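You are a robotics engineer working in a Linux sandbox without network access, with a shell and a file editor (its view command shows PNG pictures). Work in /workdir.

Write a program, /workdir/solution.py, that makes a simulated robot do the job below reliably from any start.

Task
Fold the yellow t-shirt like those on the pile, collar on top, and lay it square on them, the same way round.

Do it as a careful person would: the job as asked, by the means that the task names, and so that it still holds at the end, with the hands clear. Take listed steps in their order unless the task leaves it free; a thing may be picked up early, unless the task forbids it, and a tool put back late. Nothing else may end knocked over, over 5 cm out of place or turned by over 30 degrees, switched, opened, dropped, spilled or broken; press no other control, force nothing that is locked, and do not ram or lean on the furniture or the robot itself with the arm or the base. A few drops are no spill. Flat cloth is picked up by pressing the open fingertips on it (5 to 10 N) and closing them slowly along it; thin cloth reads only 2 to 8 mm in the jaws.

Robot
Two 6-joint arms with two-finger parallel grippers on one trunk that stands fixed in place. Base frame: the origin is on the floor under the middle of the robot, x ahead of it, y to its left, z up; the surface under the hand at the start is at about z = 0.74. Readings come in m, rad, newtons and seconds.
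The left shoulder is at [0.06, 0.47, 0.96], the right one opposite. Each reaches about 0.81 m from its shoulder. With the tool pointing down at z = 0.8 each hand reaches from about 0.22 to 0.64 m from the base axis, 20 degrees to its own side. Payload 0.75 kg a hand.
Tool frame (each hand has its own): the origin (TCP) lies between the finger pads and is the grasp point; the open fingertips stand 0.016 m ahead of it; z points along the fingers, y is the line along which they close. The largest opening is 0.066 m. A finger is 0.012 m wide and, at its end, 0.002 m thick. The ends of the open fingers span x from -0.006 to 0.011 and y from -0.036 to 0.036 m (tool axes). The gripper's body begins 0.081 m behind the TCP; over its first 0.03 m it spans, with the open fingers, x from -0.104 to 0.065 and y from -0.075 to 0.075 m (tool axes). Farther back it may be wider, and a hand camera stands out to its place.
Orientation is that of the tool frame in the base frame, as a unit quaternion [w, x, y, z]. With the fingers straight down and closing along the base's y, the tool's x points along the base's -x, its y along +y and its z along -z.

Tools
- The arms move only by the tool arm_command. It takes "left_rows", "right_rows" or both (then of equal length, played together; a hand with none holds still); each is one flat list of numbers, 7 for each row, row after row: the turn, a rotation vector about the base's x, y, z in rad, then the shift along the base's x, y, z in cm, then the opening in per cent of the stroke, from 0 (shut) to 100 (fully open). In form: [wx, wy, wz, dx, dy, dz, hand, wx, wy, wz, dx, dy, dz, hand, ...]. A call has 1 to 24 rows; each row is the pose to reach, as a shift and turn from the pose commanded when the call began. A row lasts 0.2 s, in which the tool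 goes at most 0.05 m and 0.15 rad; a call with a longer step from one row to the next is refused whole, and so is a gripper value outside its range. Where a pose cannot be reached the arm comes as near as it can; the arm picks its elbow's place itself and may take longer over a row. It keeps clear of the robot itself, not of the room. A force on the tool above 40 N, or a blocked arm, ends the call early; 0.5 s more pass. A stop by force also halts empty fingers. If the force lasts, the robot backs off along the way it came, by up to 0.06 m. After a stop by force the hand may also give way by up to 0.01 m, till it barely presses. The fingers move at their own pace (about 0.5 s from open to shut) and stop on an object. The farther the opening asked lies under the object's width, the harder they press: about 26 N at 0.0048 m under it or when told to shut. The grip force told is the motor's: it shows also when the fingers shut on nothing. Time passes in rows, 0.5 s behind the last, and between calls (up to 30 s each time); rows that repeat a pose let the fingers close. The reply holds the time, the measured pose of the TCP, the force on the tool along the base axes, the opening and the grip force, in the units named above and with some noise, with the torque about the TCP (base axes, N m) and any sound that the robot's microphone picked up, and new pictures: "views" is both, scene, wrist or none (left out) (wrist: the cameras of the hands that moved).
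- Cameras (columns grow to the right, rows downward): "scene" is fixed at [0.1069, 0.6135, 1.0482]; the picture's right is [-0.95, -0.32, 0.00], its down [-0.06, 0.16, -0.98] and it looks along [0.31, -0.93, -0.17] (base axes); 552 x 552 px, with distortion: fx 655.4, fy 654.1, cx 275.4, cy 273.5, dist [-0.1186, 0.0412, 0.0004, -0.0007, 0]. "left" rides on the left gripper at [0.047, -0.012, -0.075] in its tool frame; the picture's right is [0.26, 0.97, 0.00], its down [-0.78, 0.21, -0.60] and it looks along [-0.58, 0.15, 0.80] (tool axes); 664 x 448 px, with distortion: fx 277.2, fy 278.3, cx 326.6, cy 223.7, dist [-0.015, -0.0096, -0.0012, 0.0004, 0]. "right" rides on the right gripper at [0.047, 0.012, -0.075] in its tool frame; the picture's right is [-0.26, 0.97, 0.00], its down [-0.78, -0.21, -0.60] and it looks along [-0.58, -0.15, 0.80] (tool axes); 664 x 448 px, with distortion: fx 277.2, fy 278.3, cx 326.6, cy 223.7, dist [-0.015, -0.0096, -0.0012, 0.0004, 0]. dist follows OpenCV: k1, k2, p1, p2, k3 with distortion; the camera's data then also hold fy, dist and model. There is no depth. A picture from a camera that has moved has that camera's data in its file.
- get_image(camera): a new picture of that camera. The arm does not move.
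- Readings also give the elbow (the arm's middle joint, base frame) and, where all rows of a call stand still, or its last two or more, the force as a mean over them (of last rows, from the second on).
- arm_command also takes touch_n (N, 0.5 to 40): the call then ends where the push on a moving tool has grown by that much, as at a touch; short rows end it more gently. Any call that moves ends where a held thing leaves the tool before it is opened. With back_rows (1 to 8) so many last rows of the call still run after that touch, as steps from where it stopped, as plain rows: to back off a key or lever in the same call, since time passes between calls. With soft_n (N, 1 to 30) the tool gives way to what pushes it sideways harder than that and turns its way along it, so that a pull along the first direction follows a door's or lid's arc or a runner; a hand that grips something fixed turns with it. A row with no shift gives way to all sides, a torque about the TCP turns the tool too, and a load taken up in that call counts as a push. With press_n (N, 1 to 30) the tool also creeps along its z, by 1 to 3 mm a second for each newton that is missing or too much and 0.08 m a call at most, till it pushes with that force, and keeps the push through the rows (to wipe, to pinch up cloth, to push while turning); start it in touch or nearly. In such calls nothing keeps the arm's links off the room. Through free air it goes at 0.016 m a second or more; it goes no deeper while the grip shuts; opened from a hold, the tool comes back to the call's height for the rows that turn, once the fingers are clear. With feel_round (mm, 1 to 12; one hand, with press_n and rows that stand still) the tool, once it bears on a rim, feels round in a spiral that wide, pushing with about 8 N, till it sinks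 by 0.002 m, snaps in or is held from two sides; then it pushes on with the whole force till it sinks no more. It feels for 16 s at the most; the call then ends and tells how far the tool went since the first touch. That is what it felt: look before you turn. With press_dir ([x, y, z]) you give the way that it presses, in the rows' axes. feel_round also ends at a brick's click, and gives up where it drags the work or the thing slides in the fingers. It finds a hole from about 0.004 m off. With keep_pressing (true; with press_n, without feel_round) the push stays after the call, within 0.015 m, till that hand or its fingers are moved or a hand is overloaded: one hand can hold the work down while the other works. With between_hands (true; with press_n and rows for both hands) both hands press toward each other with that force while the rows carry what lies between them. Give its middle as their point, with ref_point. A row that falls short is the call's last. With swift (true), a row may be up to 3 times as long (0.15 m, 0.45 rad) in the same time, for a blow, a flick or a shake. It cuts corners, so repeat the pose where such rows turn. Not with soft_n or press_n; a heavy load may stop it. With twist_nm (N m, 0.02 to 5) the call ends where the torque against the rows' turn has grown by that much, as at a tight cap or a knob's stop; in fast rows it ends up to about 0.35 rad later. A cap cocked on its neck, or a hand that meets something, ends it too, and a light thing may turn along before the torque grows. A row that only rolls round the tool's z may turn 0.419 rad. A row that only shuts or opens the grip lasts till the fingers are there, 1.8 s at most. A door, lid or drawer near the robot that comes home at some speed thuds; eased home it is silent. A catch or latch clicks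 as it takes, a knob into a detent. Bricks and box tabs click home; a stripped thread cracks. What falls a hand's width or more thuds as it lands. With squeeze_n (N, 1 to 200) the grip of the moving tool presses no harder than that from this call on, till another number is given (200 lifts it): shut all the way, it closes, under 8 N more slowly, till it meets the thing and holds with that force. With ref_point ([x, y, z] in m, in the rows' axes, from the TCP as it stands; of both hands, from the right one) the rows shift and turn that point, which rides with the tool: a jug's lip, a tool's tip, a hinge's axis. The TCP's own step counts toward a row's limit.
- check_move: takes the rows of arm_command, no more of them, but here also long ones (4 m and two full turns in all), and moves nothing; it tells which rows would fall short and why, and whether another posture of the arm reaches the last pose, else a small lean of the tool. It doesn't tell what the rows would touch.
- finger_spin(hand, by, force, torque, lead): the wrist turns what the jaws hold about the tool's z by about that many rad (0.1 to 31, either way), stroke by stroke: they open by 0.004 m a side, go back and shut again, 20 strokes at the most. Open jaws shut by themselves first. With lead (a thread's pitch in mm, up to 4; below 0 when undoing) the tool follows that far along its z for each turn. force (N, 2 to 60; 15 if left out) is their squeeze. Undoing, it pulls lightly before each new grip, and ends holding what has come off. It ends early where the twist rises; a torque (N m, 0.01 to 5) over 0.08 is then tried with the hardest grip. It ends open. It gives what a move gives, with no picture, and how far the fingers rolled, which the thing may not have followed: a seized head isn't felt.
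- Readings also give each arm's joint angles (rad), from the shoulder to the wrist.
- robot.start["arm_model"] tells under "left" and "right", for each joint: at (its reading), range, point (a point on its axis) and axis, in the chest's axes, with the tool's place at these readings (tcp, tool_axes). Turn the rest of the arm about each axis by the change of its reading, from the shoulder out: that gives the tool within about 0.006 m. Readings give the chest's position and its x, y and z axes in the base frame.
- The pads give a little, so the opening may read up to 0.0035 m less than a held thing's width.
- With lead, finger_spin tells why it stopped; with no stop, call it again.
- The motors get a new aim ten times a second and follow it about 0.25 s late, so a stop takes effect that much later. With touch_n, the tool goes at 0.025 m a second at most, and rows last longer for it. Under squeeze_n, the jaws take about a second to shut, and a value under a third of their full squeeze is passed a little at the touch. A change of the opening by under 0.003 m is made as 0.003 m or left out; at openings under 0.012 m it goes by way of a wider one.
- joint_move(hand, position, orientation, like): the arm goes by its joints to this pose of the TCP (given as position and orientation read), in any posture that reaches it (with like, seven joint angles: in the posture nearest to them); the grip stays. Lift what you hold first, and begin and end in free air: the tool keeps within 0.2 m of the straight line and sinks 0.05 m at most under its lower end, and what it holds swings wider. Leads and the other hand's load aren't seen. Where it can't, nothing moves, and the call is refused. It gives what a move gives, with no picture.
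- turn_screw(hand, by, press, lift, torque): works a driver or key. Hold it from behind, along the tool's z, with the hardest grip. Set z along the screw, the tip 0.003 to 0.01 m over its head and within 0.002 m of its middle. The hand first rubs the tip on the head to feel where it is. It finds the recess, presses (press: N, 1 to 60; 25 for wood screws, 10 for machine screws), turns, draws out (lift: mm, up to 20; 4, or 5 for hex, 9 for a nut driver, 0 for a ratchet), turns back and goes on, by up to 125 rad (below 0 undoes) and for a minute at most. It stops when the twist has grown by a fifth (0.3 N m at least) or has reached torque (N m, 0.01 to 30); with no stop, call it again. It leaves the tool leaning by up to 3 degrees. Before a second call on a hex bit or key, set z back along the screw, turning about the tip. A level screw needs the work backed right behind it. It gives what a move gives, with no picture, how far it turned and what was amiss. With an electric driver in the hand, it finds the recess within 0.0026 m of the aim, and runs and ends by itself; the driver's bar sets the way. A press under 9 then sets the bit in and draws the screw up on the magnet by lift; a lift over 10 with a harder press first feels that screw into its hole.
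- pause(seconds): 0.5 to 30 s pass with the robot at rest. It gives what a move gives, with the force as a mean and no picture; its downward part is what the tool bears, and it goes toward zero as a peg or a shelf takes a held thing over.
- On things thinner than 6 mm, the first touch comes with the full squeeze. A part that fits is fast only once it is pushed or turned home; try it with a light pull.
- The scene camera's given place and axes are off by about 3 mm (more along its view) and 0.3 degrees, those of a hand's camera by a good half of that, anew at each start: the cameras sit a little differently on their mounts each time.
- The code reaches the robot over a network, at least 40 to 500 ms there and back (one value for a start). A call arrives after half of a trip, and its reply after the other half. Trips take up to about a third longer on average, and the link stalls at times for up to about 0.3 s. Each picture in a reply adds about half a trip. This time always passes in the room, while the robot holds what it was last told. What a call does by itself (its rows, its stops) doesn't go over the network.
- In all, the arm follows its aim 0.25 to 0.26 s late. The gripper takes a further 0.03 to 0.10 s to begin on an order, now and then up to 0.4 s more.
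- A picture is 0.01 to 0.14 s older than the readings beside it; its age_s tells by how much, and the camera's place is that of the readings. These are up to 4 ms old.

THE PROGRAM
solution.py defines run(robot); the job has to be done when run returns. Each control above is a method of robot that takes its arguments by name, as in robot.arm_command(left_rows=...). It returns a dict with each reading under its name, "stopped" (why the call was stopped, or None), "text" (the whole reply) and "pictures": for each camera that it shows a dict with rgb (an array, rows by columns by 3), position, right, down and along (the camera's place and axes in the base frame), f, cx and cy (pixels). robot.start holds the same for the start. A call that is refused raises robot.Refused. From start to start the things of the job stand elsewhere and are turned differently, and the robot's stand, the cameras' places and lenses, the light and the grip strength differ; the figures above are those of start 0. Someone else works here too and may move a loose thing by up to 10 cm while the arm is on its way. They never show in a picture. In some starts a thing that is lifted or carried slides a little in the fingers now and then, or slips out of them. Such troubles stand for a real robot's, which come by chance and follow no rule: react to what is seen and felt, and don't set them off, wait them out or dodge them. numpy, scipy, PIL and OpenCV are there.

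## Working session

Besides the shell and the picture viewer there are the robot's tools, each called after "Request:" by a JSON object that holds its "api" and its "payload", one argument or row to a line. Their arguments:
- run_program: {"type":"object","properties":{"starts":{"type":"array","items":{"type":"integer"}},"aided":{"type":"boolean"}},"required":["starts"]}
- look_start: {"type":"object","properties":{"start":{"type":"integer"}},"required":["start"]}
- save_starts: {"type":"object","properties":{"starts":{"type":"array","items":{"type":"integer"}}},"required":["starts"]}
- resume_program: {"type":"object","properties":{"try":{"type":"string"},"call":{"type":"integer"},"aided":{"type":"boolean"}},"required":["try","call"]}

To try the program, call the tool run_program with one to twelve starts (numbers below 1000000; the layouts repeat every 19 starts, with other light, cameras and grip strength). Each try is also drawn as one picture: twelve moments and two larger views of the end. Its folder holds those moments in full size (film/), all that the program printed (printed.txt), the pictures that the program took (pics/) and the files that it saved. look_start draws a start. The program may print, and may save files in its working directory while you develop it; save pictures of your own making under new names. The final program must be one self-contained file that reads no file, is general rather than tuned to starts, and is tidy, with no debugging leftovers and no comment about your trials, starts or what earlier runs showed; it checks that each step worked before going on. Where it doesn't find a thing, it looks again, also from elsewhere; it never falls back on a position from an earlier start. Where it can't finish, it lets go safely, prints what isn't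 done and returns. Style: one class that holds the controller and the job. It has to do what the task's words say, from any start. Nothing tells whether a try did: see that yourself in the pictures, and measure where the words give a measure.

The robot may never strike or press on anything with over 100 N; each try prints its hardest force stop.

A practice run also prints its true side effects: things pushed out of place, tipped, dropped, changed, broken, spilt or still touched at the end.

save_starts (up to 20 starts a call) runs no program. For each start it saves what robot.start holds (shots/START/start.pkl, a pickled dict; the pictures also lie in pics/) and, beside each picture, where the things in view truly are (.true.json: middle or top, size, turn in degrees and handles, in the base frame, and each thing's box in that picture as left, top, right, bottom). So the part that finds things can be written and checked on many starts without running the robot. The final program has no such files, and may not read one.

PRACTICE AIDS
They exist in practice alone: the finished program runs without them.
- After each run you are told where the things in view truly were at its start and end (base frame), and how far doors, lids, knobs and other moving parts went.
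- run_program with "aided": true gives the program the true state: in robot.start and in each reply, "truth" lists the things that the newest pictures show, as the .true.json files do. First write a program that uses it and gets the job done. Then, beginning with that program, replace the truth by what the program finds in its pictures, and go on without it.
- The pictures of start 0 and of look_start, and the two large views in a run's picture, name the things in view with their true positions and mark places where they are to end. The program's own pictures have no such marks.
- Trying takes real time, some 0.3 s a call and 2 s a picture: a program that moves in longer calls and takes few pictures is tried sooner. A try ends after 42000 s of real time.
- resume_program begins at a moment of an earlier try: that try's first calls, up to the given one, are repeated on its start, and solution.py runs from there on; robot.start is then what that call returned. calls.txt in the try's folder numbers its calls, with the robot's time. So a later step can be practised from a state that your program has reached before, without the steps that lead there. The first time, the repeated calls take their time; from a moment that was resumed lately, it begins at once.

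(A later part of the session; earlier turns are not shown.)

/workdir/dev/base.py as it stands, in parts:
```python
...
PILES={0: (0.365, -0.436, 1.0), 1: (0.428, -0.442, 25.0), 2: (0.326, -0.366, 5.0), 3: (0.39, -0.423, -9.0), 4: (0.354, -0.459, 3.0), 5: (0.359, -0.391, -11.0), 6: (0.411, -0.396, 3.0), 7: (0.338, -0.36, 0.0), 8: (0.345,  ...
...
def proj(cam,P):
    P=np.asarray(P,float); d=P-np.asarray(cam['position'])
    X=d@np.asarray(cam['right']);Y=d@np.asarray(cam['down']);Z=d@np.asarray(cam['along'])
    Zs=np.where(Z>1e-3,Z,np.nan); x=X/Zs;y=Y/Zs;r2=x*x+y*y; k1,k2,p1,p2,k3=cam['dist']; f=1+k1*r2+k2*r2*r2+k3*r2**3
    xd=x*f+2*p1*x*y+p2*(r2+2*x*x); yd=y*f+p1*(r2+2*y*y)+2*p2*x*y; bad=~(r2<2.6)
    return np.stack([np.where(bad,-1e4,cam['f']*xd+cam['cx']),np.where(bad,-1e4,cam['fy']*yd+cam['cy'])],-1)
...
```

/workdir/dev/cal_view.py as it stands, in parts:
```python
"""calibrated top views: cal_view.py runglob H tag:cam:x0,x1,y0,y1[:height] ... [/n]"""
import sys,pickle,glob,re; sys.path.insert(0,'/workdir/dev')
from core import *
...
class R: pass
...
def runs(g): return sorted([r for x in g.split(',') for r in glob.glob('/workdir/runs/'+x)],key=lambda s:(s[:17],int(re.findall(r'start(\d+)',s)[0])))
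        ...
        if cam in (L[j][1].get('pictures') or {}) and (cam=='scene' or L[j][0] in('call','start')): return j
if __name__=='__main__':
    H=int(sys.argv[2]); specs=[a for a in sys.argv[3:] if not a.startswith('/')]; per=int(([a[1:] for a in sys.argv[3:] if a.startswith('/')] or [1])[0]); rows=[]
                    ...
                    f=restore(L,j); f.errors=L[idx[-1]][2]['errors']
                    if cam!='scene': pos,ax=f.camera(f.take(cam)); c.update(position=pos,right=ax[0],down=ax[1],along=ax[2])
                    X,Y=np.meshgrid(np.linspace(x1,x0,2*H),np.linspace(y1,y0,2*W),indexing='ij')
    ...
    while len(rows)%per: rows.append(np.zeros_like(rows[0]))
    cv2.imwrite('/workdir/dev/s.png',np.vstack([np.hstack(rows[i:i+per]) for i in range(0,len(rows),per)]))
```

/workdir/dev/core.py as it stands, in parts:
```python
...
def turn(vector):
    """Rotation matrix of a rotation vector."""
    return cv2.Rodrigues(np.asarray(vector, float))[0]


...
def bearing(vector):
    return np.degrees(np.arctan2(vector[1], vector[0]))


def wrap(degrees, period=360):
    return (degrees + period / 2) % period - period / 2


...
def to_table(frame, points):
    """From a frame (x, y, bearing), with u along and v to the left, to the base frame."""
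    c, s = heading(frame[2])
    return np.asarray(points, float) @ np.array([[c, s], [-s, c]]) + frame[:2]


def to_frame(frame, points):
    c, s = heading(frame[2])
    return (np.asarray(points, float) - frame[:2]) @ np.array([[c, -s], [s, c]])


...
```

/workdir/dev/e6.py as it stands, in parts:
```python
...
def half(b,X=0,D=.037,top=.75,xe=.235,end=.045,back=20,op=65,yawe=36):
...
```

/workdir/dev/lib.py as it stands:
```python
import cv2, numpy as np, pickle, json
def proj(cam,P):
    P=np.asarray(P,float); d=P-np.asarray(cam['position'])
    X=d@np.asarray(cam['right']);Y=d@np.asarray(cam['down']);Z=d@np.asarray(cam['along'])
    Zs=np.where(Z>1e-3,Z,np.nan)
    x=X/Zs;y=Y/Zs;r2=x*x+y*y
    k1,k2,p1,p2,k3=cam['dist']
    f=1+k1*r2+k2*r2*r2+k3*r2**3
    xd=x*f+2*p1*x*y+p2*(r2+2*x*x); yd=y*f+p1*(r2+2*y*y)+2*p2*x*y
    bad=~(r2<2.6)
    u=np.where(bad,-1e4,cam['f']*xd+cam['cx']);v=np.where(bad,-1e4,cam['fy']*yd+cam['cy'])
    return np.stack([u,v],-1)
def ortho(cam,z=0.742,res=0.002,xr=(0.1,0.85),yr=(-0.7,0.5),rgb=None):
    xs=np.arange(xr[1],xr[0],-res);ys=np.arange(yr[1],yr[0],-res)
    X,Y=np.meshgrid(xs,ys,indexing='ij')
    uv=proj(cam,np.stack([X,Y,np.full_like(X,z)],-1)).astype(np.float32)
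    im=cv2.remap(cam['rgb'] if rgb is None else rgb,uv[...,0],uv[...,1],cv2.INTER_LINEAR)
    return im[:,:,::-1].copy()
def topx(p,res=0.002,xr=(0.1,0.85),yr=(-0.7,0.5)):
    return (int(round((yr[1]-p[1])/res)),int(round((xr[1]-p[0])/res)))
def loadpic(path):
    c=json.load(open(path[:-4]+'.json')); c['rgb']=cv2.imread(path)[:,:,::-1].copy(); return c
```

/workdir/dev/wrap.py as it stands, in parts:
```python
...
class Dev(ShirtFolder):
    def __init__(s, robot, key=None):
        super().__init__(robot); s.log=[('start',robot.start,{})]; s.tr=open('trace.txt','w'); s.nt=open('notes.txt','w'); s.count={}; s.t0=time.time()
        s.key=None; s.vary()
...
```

View /workdir/runs/025_start196/film.png

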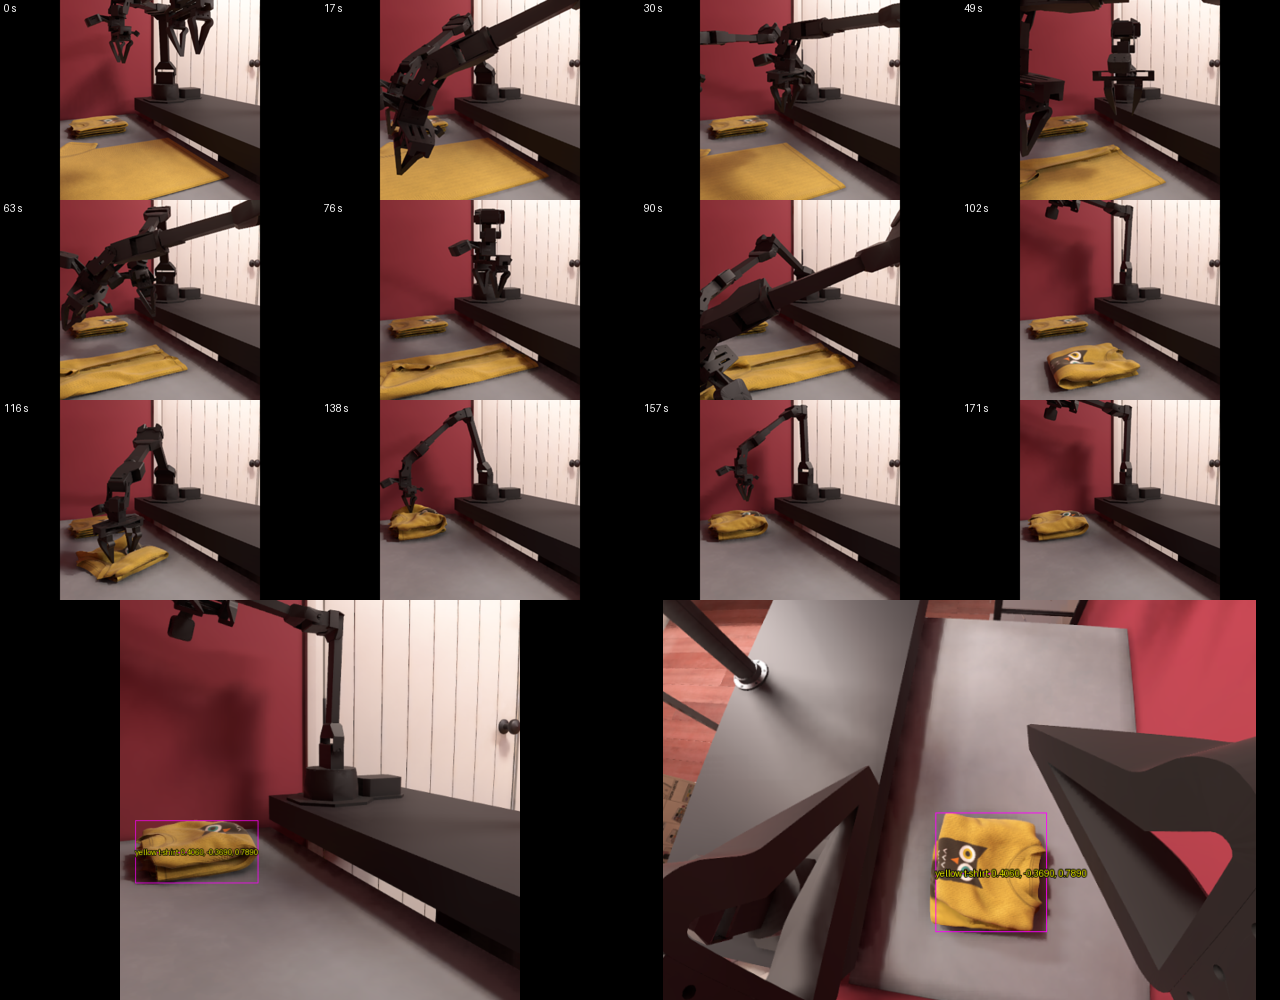

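```bash
cd /workdir && export OMP_NUM_THREADS=1 && cat > dev/judge.py <<'E'
"""plain runs: the right camera's last picture in the pile's frame (found in its earlier picture from the same pose), box and +-25 mm"""
import sys,json,os; sys.path.insert(0,'/workdir/dev')
from cal_view import *
from base import PILES
S=1100
def load(p): c=json.load(open(p[:-3]+'json')); c['rgb']=cv2.imread(p); return c
def grid(half=(.15,.13)): return np.stack(np.meshgrid(np.linspace(half[0],-half[0],int(2*half[0]*S)),np.linspace(half[1],-half[1],int(2*half[1]*S)),indexing='ij'),-1)
def top(c,F,h,G=None):
    G=grid() if G is None else G; uv=proj(c,np.dstack([to_table(F,G),np.full(G.shape[:2],h)])).astype(np.float32); return cv2.remap(c['rgb'],uv[...,0],uv[...,1],cv2.INTER_CUBIC)
def mask(im):
    b,g,_=cv2.split(cv2.GaussianBlur(im.astype(np.float32),(0,0),1.5)); m=(((g-b)/np.minimum(g+b+10,280)>.22)&(g>18)).astype(np.uint8)
    cs=cv2.findContours(cv2.morphologyEx(m,cv2.MORPH_OPEN,np.ones((7,7))),cv2.RETR_EXTERNAL,cv2.CHAIN_APPROX_NONE)[0]
    mid=np.array(m.shape[::-1])/2; return min([c for c in cs if cv2.contourArea(c)>9000],key=lambda c:np.linalg.norm(c[:,0].mean(0)-mid))
def right(r): return [load(p) for p in sorted(glob.glob(r+'/pics/*_right.png'))]
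def fix(r):
    """turns the camera so that the pile, in its first picture from the pile view, lies where it truly does"""
    P=np.array(PILES[int(r.split('start')[1])%19],float); cs=right(r); last=cs[-1]; same=[c for c in cs if np.linalg.norm(np.subtract(c['position'],last['position']))<.03]
    first=same[0]; G=grid((.2,.19)); R=np.eye(3)
    def turned(c): return {**c,**{k:R@np.array(c[k]) for k in('right','down','along')}}
    for _ in range(3):
        o=cv2.convexHull(mask(top(turned(first),P,.775,G)))[:,0]; pts=G[o[:,1],o[:,0]]; (cu,cv),_,a=cv2.minAreaRect(pts.astype(np.float32)*1000)
        ray=lambda p:(lambda d:d/np.linalg.norm(d))(np.r_[p,.775]-first['position'])
        a0,a1=ray(to_table(P,np.array([cu,cv])/1000)),ray(P[:2]); R=turn(np.cross(a0,a1))@R; R=turn(a1*np.radians(wrap(a,90))*.9)@R
    return P,[turned(c) for c in same]
def draw(im,name,box=True):
    im=np.clip(im*min(2.2,235/max(np.percentile(im[...,2],97),1)),0,255).astype(np.uint8).copy(); px=lambda u,v:(int((.13-v)*S),int((.15-u)*S))
    for m,col in((0,(255,255,255)),(.025,(0,0,255)),(-.025,(0,0,255)))*box: cv2.rectangle(im,px(.1145+m,.0945+m),px(-.1145-m,-.0945-m),col,1)
    cv2.putText(im,name,(3,12),0,0.42,(255,255,255),1); return im
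def sheet(tiles,n):
    while len(tiles)%n: tiles.append(np.zeros_like(tiles[0]))
    cv2.imwrite('/workdir/dev/s.png',np.vstack([np.hstack(tiles[i:i+n]) for i in range(0,len(tiles),n)]))
if __name__=='__main__':
    tiles=[]
    for r in runs(sys.argv[1]):
        P,cs=fix(r); n=r.split('start')[1]; G=grid((.2,.19)); out=[]
        for c,h in((cs[0],.775),(cs[-1],.797)):
            o=mask(top(c,P,h,G))[:,0]; p=G[o[:,1],o[:,0]]*1000; out.append('u %4.0f..%3.0f v %4.0f..%3.0f size %3.0f x %3.0f'%(p[:,0].min(),p[:,0].max(),p[:,1].min(),p[:,1].max(),*np.ptp(p,axis=0)))
        print(n,'pile',out[0],'| end',out[1]); tiles.append(draw(top(cs[-1],P,.797),n))
    sheet(tiles,4)
E
python3 dev/judge.py '025_*'
```

```text
190 pile u -109..109 v  -91.. 91 size 218 x 181 | end u -103..113 v -103.. 97 size 216 x 200
191 pile u -109..108 v  -92.. 92 size 217 x 183 | end u -103..107 v -103..113 size 210 x 216
192 pile u -110..110 v  -92.. 92 size 220 x 185 | end u -103..117 v -105..105 size 221 x 211
193 pile u -108..107 v  -91.. 91 size 215 x 181 | end u -107..108 v  -98..104 size 215 x 202
194 pile u -109..109 v  -90.. 91 size 218 x 180 | end u -103..115 v -109.. 99 size 219 x 208
195 pile u -110..110 v  -92.. 92 size 220 x 184 | end u -103..115 v -105.. 92 size 219 x 198
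196 pile u -111..111 v  -92.. 92 size 221 x 185 | end u -104..119 v  -99..123 size 223 x 221
197 pile u -113..113 v  -92.. 93 size 227 x 186 | end u -110..118 v -107..103 size 228 x 211
198 pile u -112..112 v  -92.. 92 size 223 x 184 | end u -106..123 v -101..103 size 229 x 204
199 pile u -108..108 v  -92.. 92 size 216 x 183 | end u -104..112 v -102..106 size 216 x 208
200 pile u -108..109 v  -92.. 91 size 217 x 182 | end u -103..113 v -103..105 size 216 x 209
201 pile u -110..110 v  -92.. 92 size 220 x 183 | end u -110..109 v -109.. 96 size 219 x 205
```

View /workdir/dev/s.png

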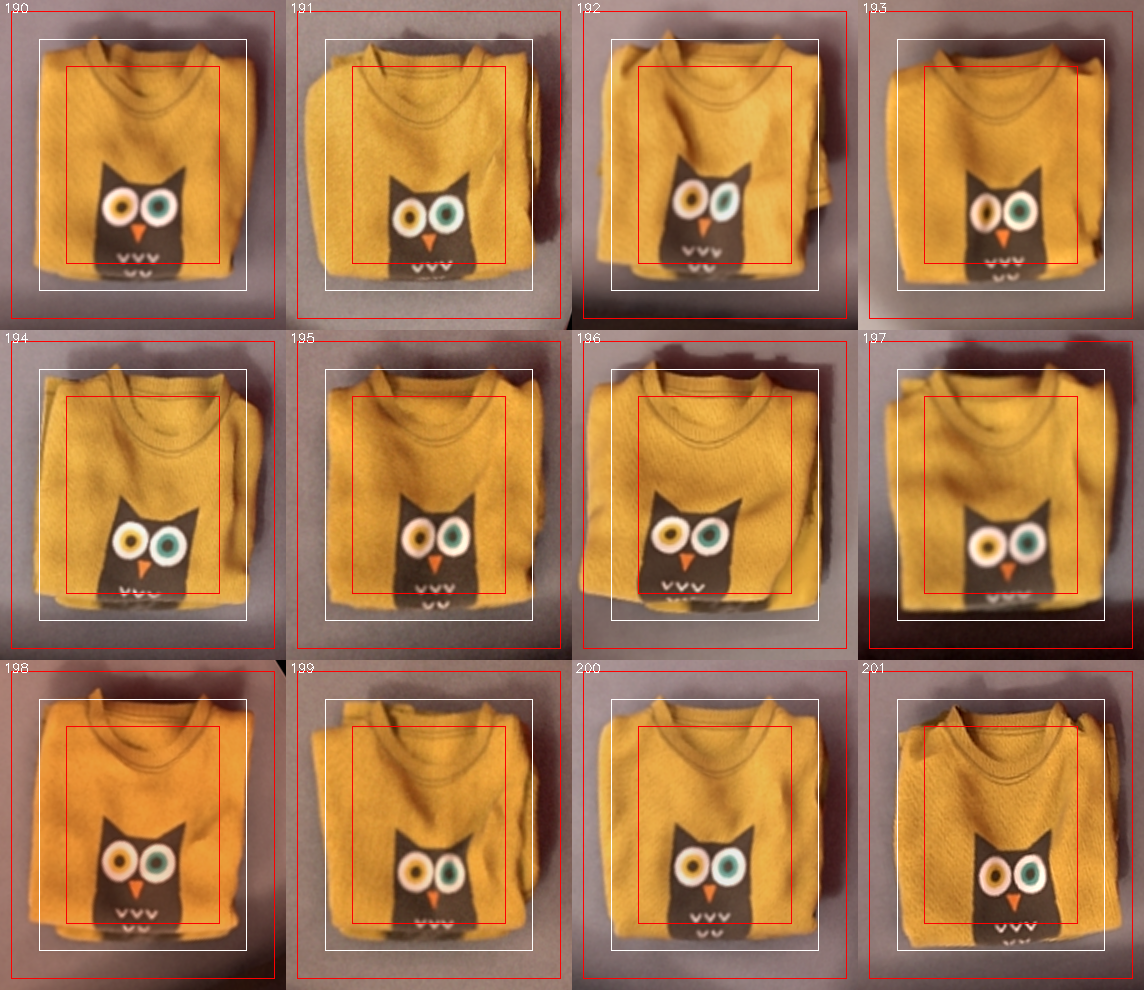

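```bash
cd /workdir && export OMP_NUM_THREADS=1 && cat > dev/stages.py <<'E'
"""plain runs: strip, packet, spun, laid, end"""
import sys; sys.path.insert(0,'/workdir/dev')
from judge import *
rows=[]
def gain(im): return np.clip(im*min(2.2,235/max(np.percentile(im[...,2],97),1)),0,255).astype(np.uint8)
for r in runs(sys.argv[1]):
    P,cs=fix(r); n=r.split('start')[1]; row=[]
    L=[load(p) for p in sorted(glob.glob(r+'/pics/*_left.png'))]; tab=[c for c in L if np.linalg.norm(np.subtract(c['position'],L[3]['position']))<.02]
    im=top(tab[-1],np.array([.40,0,0]),.745,grid((.27,.15))); row.append(gain(cv2.resize(im,(int(330*.15/.27),330),interpolation=cv2.INTER_AREA)))
    row.append(draw(top(cs[1],np.array([.40,-.01,180]),.76),n+' packet',False))
    st=to_table(P,(0,.265)); row.append(draw(top(cs[2],np.r_[max(st[0],.31),st[1],P[2]],.76),'spun',False))
    row+=[draw(top(c,P,.797),t) for c,t in((cs[-2],'laid'),(cs[-1],'end'))]; rows.append(np.hstack(row))
cv2.imwrite('/workdir/dev/s.png',np.vstack(rows))
E
python3 dev/stages.py '025_start196,025_start192,025_start191,025_start194'; cp dev/s.png dev/s1.png; python3 dev/judge.py '023_*,024_*' | sed 's/pile.*|//'; ls runs/025_start196/film; sed -n 55,77p runs/025_start196/calls.txt | tr '\n' ';'
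```

```text
76  end u -104..111 v -104..101 size 215 x 205
77  end u -104..114 v -101..103 size 219 x 204
79  end u -104..113 v -101..101 size 218 x 201
80  end u -103..113 v -102..101 size 216 x 202
81  end u -107..111 v -102.. 96 size 218 x 198
83  end u -112..118 v -110..106 size 230 x 216
84  end u -109..115 v -113.. 99 size 224 x 211
87  end u -105..118 v -106..102 size 223 x 208
89  end u -103..111 v  -92..106 size 213 x 199
91  end u -111..102 v  -97..107 size 212 x 204
93  end u -103..112 v -101..103 size 215 x 203
94  end u -105..112 v -103.. 98 size 217 x 201
95  end u -104..109 v -103..108 size 213 x 211
97  end u -103..107 v  -92.. 99 size 210 x 191
100  end u -105..113 v  -97..101 size 218 x 198
101  end u -105..115 v  -97..100 size 221 x 197
102  end u -104..114 v -102.. 92 size 219 x 193
103  end u -103..110 v -102.. 95 size 213 x 197
104  end u -105..109 v  -99.. 94 size 214 x 193
105  end u -108..117 v -104..101 size 225 x 205
106  end u -103..108 v  -99..103 size 211 x 202
107  end u -114..113 v -111.. 99 size 227 x 210
109  end u -103..115 v -100..104 size 218 x 204
111  end u -105..113 v -102..103 size 219 x 204
00_0s.png
01_17s.png
02_30s.png
03_49s.png
04_63s.png
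05_76s.png
06_90s.png
07_102s.png
08_116s.png
09_138s.png
10_157s.png
11_171s.png
55 132.6 s arm_command;56 133.8 s arm_command;57 137.7 s arm_command;58 138.5 s arm_command;59 140.9 s arm_command;60 144.4 s arm_command;61 148.2 s arm_command;62 149.4 s arm_command;63 150.8 s arm_command;64 152.1 s arm_command;65 153.1 s arm_command;66 154.4 s arm_command;67 155.8 s arm_command;68 157.1 s arm_command;69 158.3 s arm_command;70 159.5 s arm_command;71 161.0 s arm_command;72 162.2 s arm_command;73 163.2 s arm_command;74 164.5 s arm_command;75 165.9 s arm_command;76 167.1 s arm_command;77 170.6 s arm_command;
```

View /workdir/dev/s1.png

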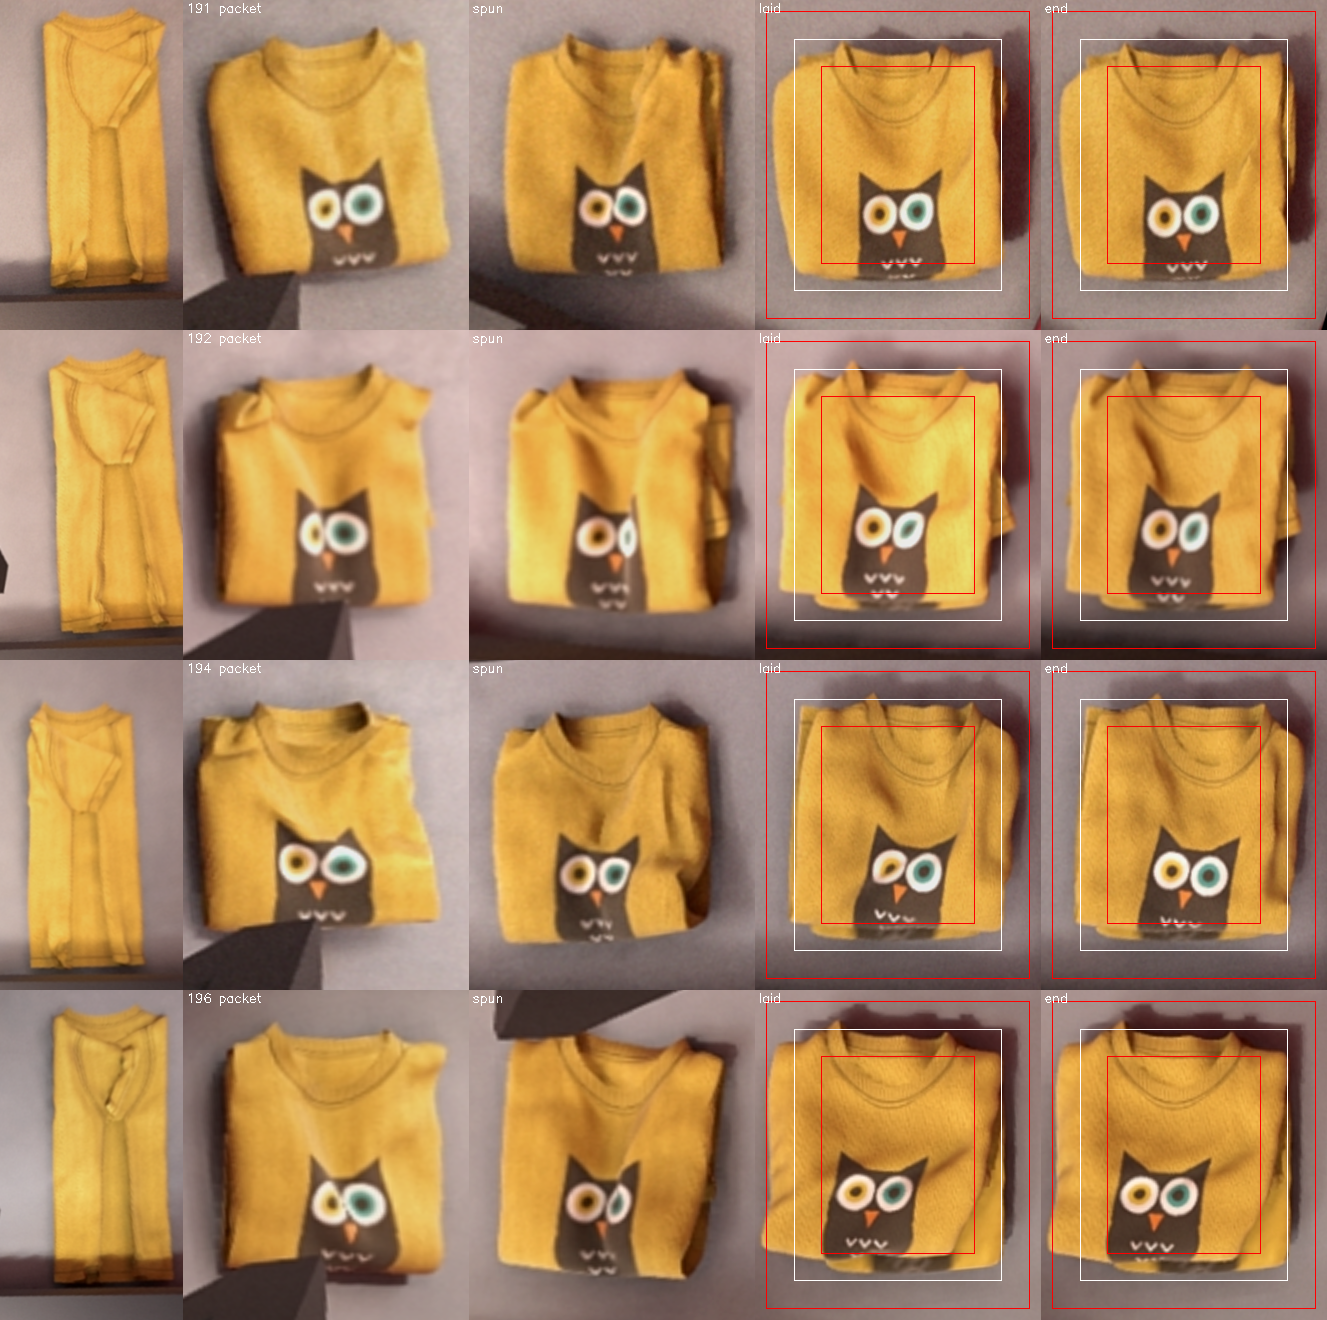

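```bash
cd /workdir && export OMP_NUM_THREADS=1 && cat > dev/t13.py <<'E'
"""sleeve tips (second, first) and hem corners in the packet's own frame by stage"""
import sys,pickle; sys.path.insert(0,'/workdir/dev')
from cal_view import *
def shirt(rep):
    s=[t for t in (rep.get('scene_truth') or [])+(rep.get('truth') or []) if t['name']=='yellow t-shirt']; return s[0] if s else None
def own(s,rough):
    F=np.r_[s['centre'][:2],rough]; c=to_frame(F,np.array(s['corners'])[:,:2]); c=c[np.argsort(np.arctan2(c[:,1],c[:,0]))]
    F[2]+=np.mean([wrap(bearing(c[1]-c[0])),wrap(bearing(c[2]-c[3])),wrap(bearing(c[2]-c[1])-90),wrap(bearing(c[3]-c[0])-90)]); return F
for r in runs(sys.argv[1]):
    L=pickle.load(open(r+'/log.pkl','rb')); T={}; line=r.split('start')[1].ljust(4)
    for i,(tag,rep,st) in enumerate(L): T.setdefault(tag,i)
    for tag in('back','hung','packet','spun','end'):
        if tag not in T: continue
        rep,st=L[T[tag]][1:]; s=shirt(rep); oc=np.array(s['own_corners'])
        F=np.array([.6,0,180]) if tag in('back','hung') else own(s,st['frame'][2]); p=np.c_[to_frame(F,oc[2:,:2]),oc[2:,2]-.74]*1e3
        line+=f" |{tag[:4]} "+' '.join('(%4.0f%5.0f%4.0f)'%tuple(x) if tag=='hung' else '(%4.0f%5.0f)'%tuple(x[:2]) for x in p)
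    print(line)
E
python3 dev/t13.py '022_*,023_*,024_*'; python3 dev/cal_view.py '024_start95,024_start97,024_start10[0-3],023_start93,023_start77' 230 hung:scene hung:left hung:right /1 >/dev/null; python3 - <<'E'
import cv2,numpy as np
im=cv2.imread('/workdir/dev/s.png'); h=im.shape[0]//2; cv2.imwrite('/workdir/dev/s.png',np.hstack([im[:h,230:],im[h:,230:]]))
E
```

```text
57   |back (  68   57) (  75  -52) |hung (  76   -4 103) (  32  -48 150) |pack ( -15  -86) (  18  -32) |spun ( -14  -86) (  18  -27) |end ( -11  -89) (  18  -30)
58   |back (  63   48) (  79  -51) |hung (  77    9 127) (  31  -46 149) |pack (  -7  -95) (  -1   27) |spun (  -7  -95) (   0   26) |end (  -7  -95) (   1   25)
59   |back (  69   55) (  67  -39) |hung (  86    2 117) (  28  -38 157) |pack (   0  -86) (  10   44) |spun (   1  -83) (   7   42) |end (   2  -85) (   9   46)
60   |back (  73   60) (  69  -52) |hung (  70   -5  93) (  23  -38 149) |pack ( -26  -86) (  -6   43) |spun ( -25  -83) (  -6   42) |end ( -24  -92) (  -5   48)
61   |back (  73   53) (  79  -56) |hung (  72   62 125) (  40  -43 131) |pack ( -58  -65) (  13   20) |spun ( -59  -63) (  12   20) |end ( -55  -65) (  13   18)
63   |back (  70   58) (  69  -54) |hung (  49   43 144) (  21  -45 143) |pack ( -15  -96) (  -3   38) |spun ( -15  -96) (  -5   37) |end ( -15  -96) (  -3   40)
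65   |back (  70   54) (  81  -46) |hung (  51   46 145) (  40  -45 139) |pack (  23  -46) (   2   23) |spun (  22  -45) (   1   22) |end (  21  -43) (   4   21)
66   |back (  76   58) (  78  -53) |hung (  55   50 154) (  38  -49 149) |pack (  13  -31) (  -4   45) |spun (  13  -35) (  -4   46) |end (   9  -31) (  -5   49)
67   |back (  78   61) (  57    0) |hung (  49   55 133) (  36    5 159) |pack ( -32  -12) ( -26   33) |spun ( -30  -12) ( -25   35) |end ( -29  -17) ( -21   36)
69   |back (  67   60) (  65  -44) |hung (  79   -6 101) (  27  -37 155) |pack (   8  -61) ( -22   46) |spun (   9  -63) ( -23   45) |end (   9  -71) ( -19   58)
71   |back (  74   50) (  69  -44) |hung (  86   19 127) (  39  -47 160) |pack (  -4  -75) (  52   16) |spun (  -4  -77) (  50   14) |end (  -6  -85) (  53   14)
73   |back (  77   57) (  75  -48) |hung (  81   38 138) (  39  -45 147) |pack (  -2  -74) (  17    4) |spun (  -3  -75) (  14    2) |end (  -4  -78) (  17    6)
76   |back (  62   26) (  71  -50) |hung (  62   44 151) (  33  -47 153) |pack (  35  -35) (   2  -12) |spun (  33  -40) (   3  -11) |end (  32  -41) (   8   -2)
77   |back (  68   54) (  73  -48) |hung (  72   34 142) (  38  -46 154) |pack ( -18 -101) (   5   40) |spun ( -18 -100) (   4   38) |end ( -14 -103) (   5   47)
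79   |back (  68   60) (  57  -37) |hung (  80    7 111) (  23  -22 150) |pack (  13  -99) (  11   54) |spun (  15  -97) (   8   52) |end (  12 -101) (  10   55)
80   |back (  66   62) (  70  -47) |hung (  58   51 140) (  29  -34 146) |pack (   6  -28) (  34   37) |spun (   5  -27) (  34   35) |end (   3  -24) (  39   41)
81   |back (  70   55) (  72  -45) |hung (  88  -12 103) (  37  -41 157) |pack (  16  -68) (   4   35) |spun (  16  -68) (   2   34) |end (  14  -71) (   4   36)
83   |back (  69   43) (  66    9) |hung (  76   32 143) (  59    8 161) |pack (  -1  -76) (  31   36) |spun (  -1  -75) (  30   37) |end (   1  -85) (  33   40)
84   |back (  77   60) (  74  -46) |hung (  83   18 118) (  41  -41 153) |pack (   9  -74) (  -0   -6) |spun (  10  -73) (  -2   -6) |end (  12  -78) (   1   -4)
87   |back (  67   56) (  72  -45) |hung (  73  -11 104) (  39  -44 151) |pack (  15  -31) (  37   -3) |spun (  11  -34) (  35   -7) |end (  10  -37) (  38   -5)
89   |back (  70   58) (  68  -50) |hung (  84   -2 113) (  33  -43 156) |pack (  12  -76) ( -18   56) |spun (  12  -76) ( -16   56) |end (  14  -74) ( -12   61)
91   |back (  74   54) (  81  -53) |hung (  84   -5 109) (  43  -52 160) |pack ( -11  -74) ( -12   27) |spun ( -10  -74) ( -12   27) |end (  -8  -82) (  -7   30)
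93   |back (  74   63) (  75  -52) |hung (  91   -5 105) (  37  -47 157) |pack ( -14 -103) (  14   47) |spun ( -16 -102) (  12   46) |end ( -13  -99) (  13   53)
94   |back (  68   61) (  75  -51) |hung (  66   42 143) (  34  -41 155) |pack ( -25  -85) ( -21   67) |spun ( -27  -85) ( -21   64) |end ( -21  -88) ( -22   69)
95   |back (  73   66) (  77  -54) |hung (  85   22 105) (  31  -40 143) |pack ( -22  -99) ( -15   31) |spun ( -22 -100) ( -16   30) |end ( -20 -105) ( -13   41)
97   |back (  65   75) (  67  -60) |hung (  85   -9  90) (  31  -51 153) |pack ( -30  -81) (  21  -35) |spun ( -29  -81) (  19  -28) |end ( -27  -88) (  18  -37)
100  |back (  73   71) (  69  -56) |hung (  77   16  97) (  35  -47 157) |pack ( -26  -62) ( -20   50) |spun ( -25  -61) ( -20   49) |end ( -21  -61) ( -18   51)
101  |back (  69   71) (  75  -61) |hung (  80  -23  93) (  31  -53 155) |pack ( -12  -70) (  19  -38) |spun ( -12  -72) (  18  -35) |end ( -10  -74) (  15  -38)
102  |back (  73   62) (  73  -54) |hung (  58   60 152) (  37  -46 146) |pack ( -14  -43) (   7  -25) |spun ( -14  -41) (   4  -22) |end ( -15  -44) (   3  -25)
103  |back (  72   66) (  79  -62) |hung (  57   57 151) (  36  -52 146) |pack ( -10  -54) ( -13   -0) |spun ( -11  -57) ( -15    4) |end (  -8  -57) ( -10    5)
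104  |back (  69   66) (  75  -67) |hung (  72   50 140) (  40  -63 146) |pack (  -2  -83) (  29  -49) |spun (  -2  -84) (  29  -44) |end (  -6  -83) (  26  -50)
105  |back (  72   66) (  70  -56) |hung (  65   59 143) (  41  -43 150) |pack (   4  -17) (   4  -22) |spun (   3  -20) (   4  -21) |end (   4  -23) (  12  -18)
106  |back (  70   78) (  70  -57) |hung (  77   17  90) (  36  -49 153) |pack ( -21  -74) (  14   -8) |spun ( -23  -73) (  15  -10) |end ( -19  -78) (  24   -2)
107  |back (  67   64) (  67  -62) |hung (  57   53 151) (  42  -49 158) |pack (   3   -0) ( -23   25) |spun (   3   -2) ( -24   30) |end (   6   -5) ( -18   30)
109  |back (  69   66) (  76  -65) |hung (  85   -1 100) (  38  -55 152) |pack (  -0  -65) ( -19   24) |spun (  -2  -67) ( -21   23) |end (   0  -69) ( -14   25)
111  |back (  75   67) (  65  -58) |hung (  54   54 152) (  35  -55 159) |pack ( -17  -58) (  -2   -8) |spun ( -19  -57) (  -1   -9) |end ( -20  -62) (   9  -15)
```

View /workdir/dev/s.png

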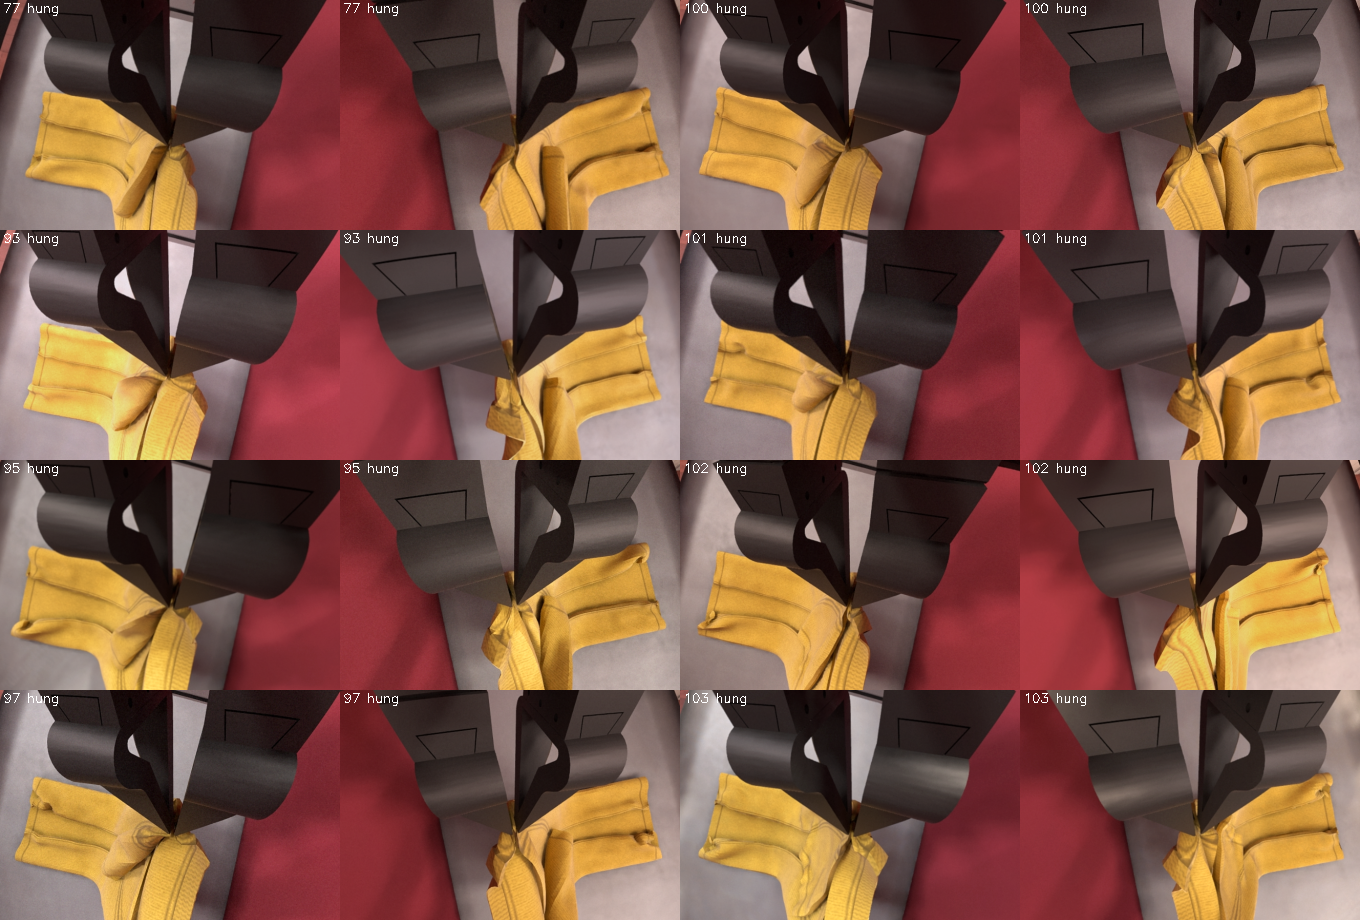

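```bash
cd /workdir && export OMP_NUM_THREADS=1 && python3 - <<'E'
import sys; sys.path.insert(0,'dev')
from judge import *
tiles=[]
for r in runs('025_*'):
    R=sorted(glob.glob(r+'/pics/*_right.png')); solo=[p for p in R if not os.path.exists(p.replace('right','left'))]
    for p in solo[2:]:
        im=cv2.imread(p); im=np.clip(im*min(2.2,235/np.percentile(im[...,2],97)),0,255).astype(np.uint8)[40:448,100:560]; im=cv2.resize(im,None,fx=.62,fy=.62,interpolation=cv2.INTER_AREA)
        cv2.putText(im,r[-3:]+' '+p.split('/')[-1][:3],(3,12),0,.45,(255,255,255)); tiles.append(im)
for f in ('runs/025_start196/film/09_138s.png','runs/025_start196/film/11_171s.png'):
    im=cv2.imread(f); print(im.shape); s=im.shape[0]/400; im=im[int(170*s):int(303*s),int(10*s):int(160*s)]; tiles.append(cv2.resize(im,tiles[0].shape[1::-1],interpolation=cv2.INTER_CUBIC))
sheet(tiles,5)
E
cat dev/t10.py; grep -n -B4 '== pinch4' runs/024_start10[0-3]/trace.txt | cut -c1-170 | grep -v '^--' | sed 's/runs.024_start//; s/trace.txt//'
```

```text
(400, 640, 3)
(400, 640, 3)
import sys,pickle; sys.path.insert(0,'/workdir/dev')
from cal_view import *
mm=lambda a:str(np.round(np.array(a)*1000).astype(int).tolist()).replace(' ','')
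rows=[]
for r in runs(sys.argv[1]):
    L=pickle.load(open(r+'/log.pkl','rb')); i0=[i for i,x in enumerate(L) if x[0]=='spun']
    if not i0: continue
    i0=i0[0]; F=L[i0][2]['frame']; out=[]; ims=[]
    for i in range(i0+1,len(L)):
        if L[i][0].startswith('pinch'): break
        g=restore(L,i); p,R=g.true_pose('right'); w=g.reading['right_grip_width']; tips=[p+.016*R[:,2]+s*R[:,1]*w/2 for s in(-1,1)]
        out.append(' '.join(mm(np.r_[to_frame(F,t[:2])[1],t[2]-g.table]) for t in tips))
        if L[i][1].get('pictures'): ims.append(L[i][1]['pictures']['right']['rgb'])
    print(r.split('/')[-1],'W',mm(L[i0][2]['folded']['width']),' | '.join(out[-4:]),'w',mm(w*10),L[i-2][1]['right_contact_force'],L[i-1][1]['right_contact_force'])
    im=ims[0][::-1,::-1,::-1][60:400,110:560]; im=np.clip(im*min(2.2,235/max(np.percentile(im[...,2],97),1)),0,255).astype(np.uint8); im=cv2.resize(im,(315,238),interpolation=cv2.INTER_AREA); cv2.putText(im,r.split('start')[1],(3,14),0,.5,(255,255,255)); rows.append(im)
while len(rows)%4: rows.append(rows[0]*0)
cv2.imwrite('/workdir/dev/s.png',np.vstack([np.hstack(rows[i:i+4]) for i in range(0,len(rows),4)]))
100/-160-t=144.1 real=2477 rows=6 {'press_n': 9, 'press_dir': [0, 0, -1]} stop=None
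100/-161-   r tip=[ 0.416 -0.193  0.003] aim-p=[-0. -0. -5.] dR=[-0.  0.  0.] F=[-3.9, -3.8, 14.5] w=0.0636
100/-162-t=146.5 real=2608 rows=8 {'press_n': 9, 'press_dir': [0, 0, -1]} stop=None
100/-163-   r tip=[ 0.425 -0.163  0.006] aim-p=[-4.  5. -5.] dR=[-0.  0.  1.] F=[-6.4, -6.9, 13.8] w=0.0086
100/:164:== pinch4 t=146 [0.0086]
101/-158-t=139.6 real=2304 rows=6 {'press_n': 9, 'press_dir': [0, 0, -1]} stop=None
101/-159-   r tip=[ 0.416 -0.208  0.002] aim-p=[-2. -1. -5.] dR=[-1.  0. -0.] F=[-2.3, -3.1, 13.4] w=0.0657
101/-160-t=141.9 real=2419 rows=8 {'press_n': 9, 'press_dir': [0, 0, -1]} stop=None
101/-161-   r tip=[ 0.419 -0.18   0.005] aim-p=[-7.  7. -5.] dR=[-0.  0.  1.] F=[-4.7, -6.1, 12.3] w=0.0099
101/:162:== pinch4 t=142 [0.0099]
102/-160-t=144.7 real=2573 rows=6 {'press_n': 9, 'press_dir': [0, 0, -1]} stop=None
102/-161-   r tip=[ 0.353 -0.16   0.003] aim-p=[-1. -2. -5.] dR=[-1. -0. -0.] F=[-3.1, -4.0, 17.9] w=0.0638
102/-162-t=147.1 real=2728 rows=8 {'press_n': 9, 'press_dir': [0, 0, -1]} stop=None
102/-163-   r tip=[ 0.361 -0.13   0.006] aim-p=[-5.  4. -5.] dR=[-1.  0.  1.] F=[-2.4, -5.7, 11.4] w=0.0083
102/:164:== pinch4 t=147 [0.0083]
103/-160-t=151.4 real=2456 rows=6 {'press_n': 9, 'press_dir': [0, 0, -1]} stop=None
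103/-161-   r tip=[ 0.443 -0.252  0.002] aim-p=[-2. -2. -5.] dR=[-0.  1. -0.] F=[-1.4, -2.3, 13.1] w=0.0636
103/-162-t=153.8 real=2589 rows=8 {'press_n': 9, 'press_dir': [0, 0, -1]} stop=None
103/-163-   r tip=[ 0.453 -0.226  0.005] aim-p=[-3.  7. -5.] dR=[-0.  0.  1.] F=[-6.8, -7.5, 11.8] w=0.0084
103/:164:== pinch4 t=154 [0.0084]
```

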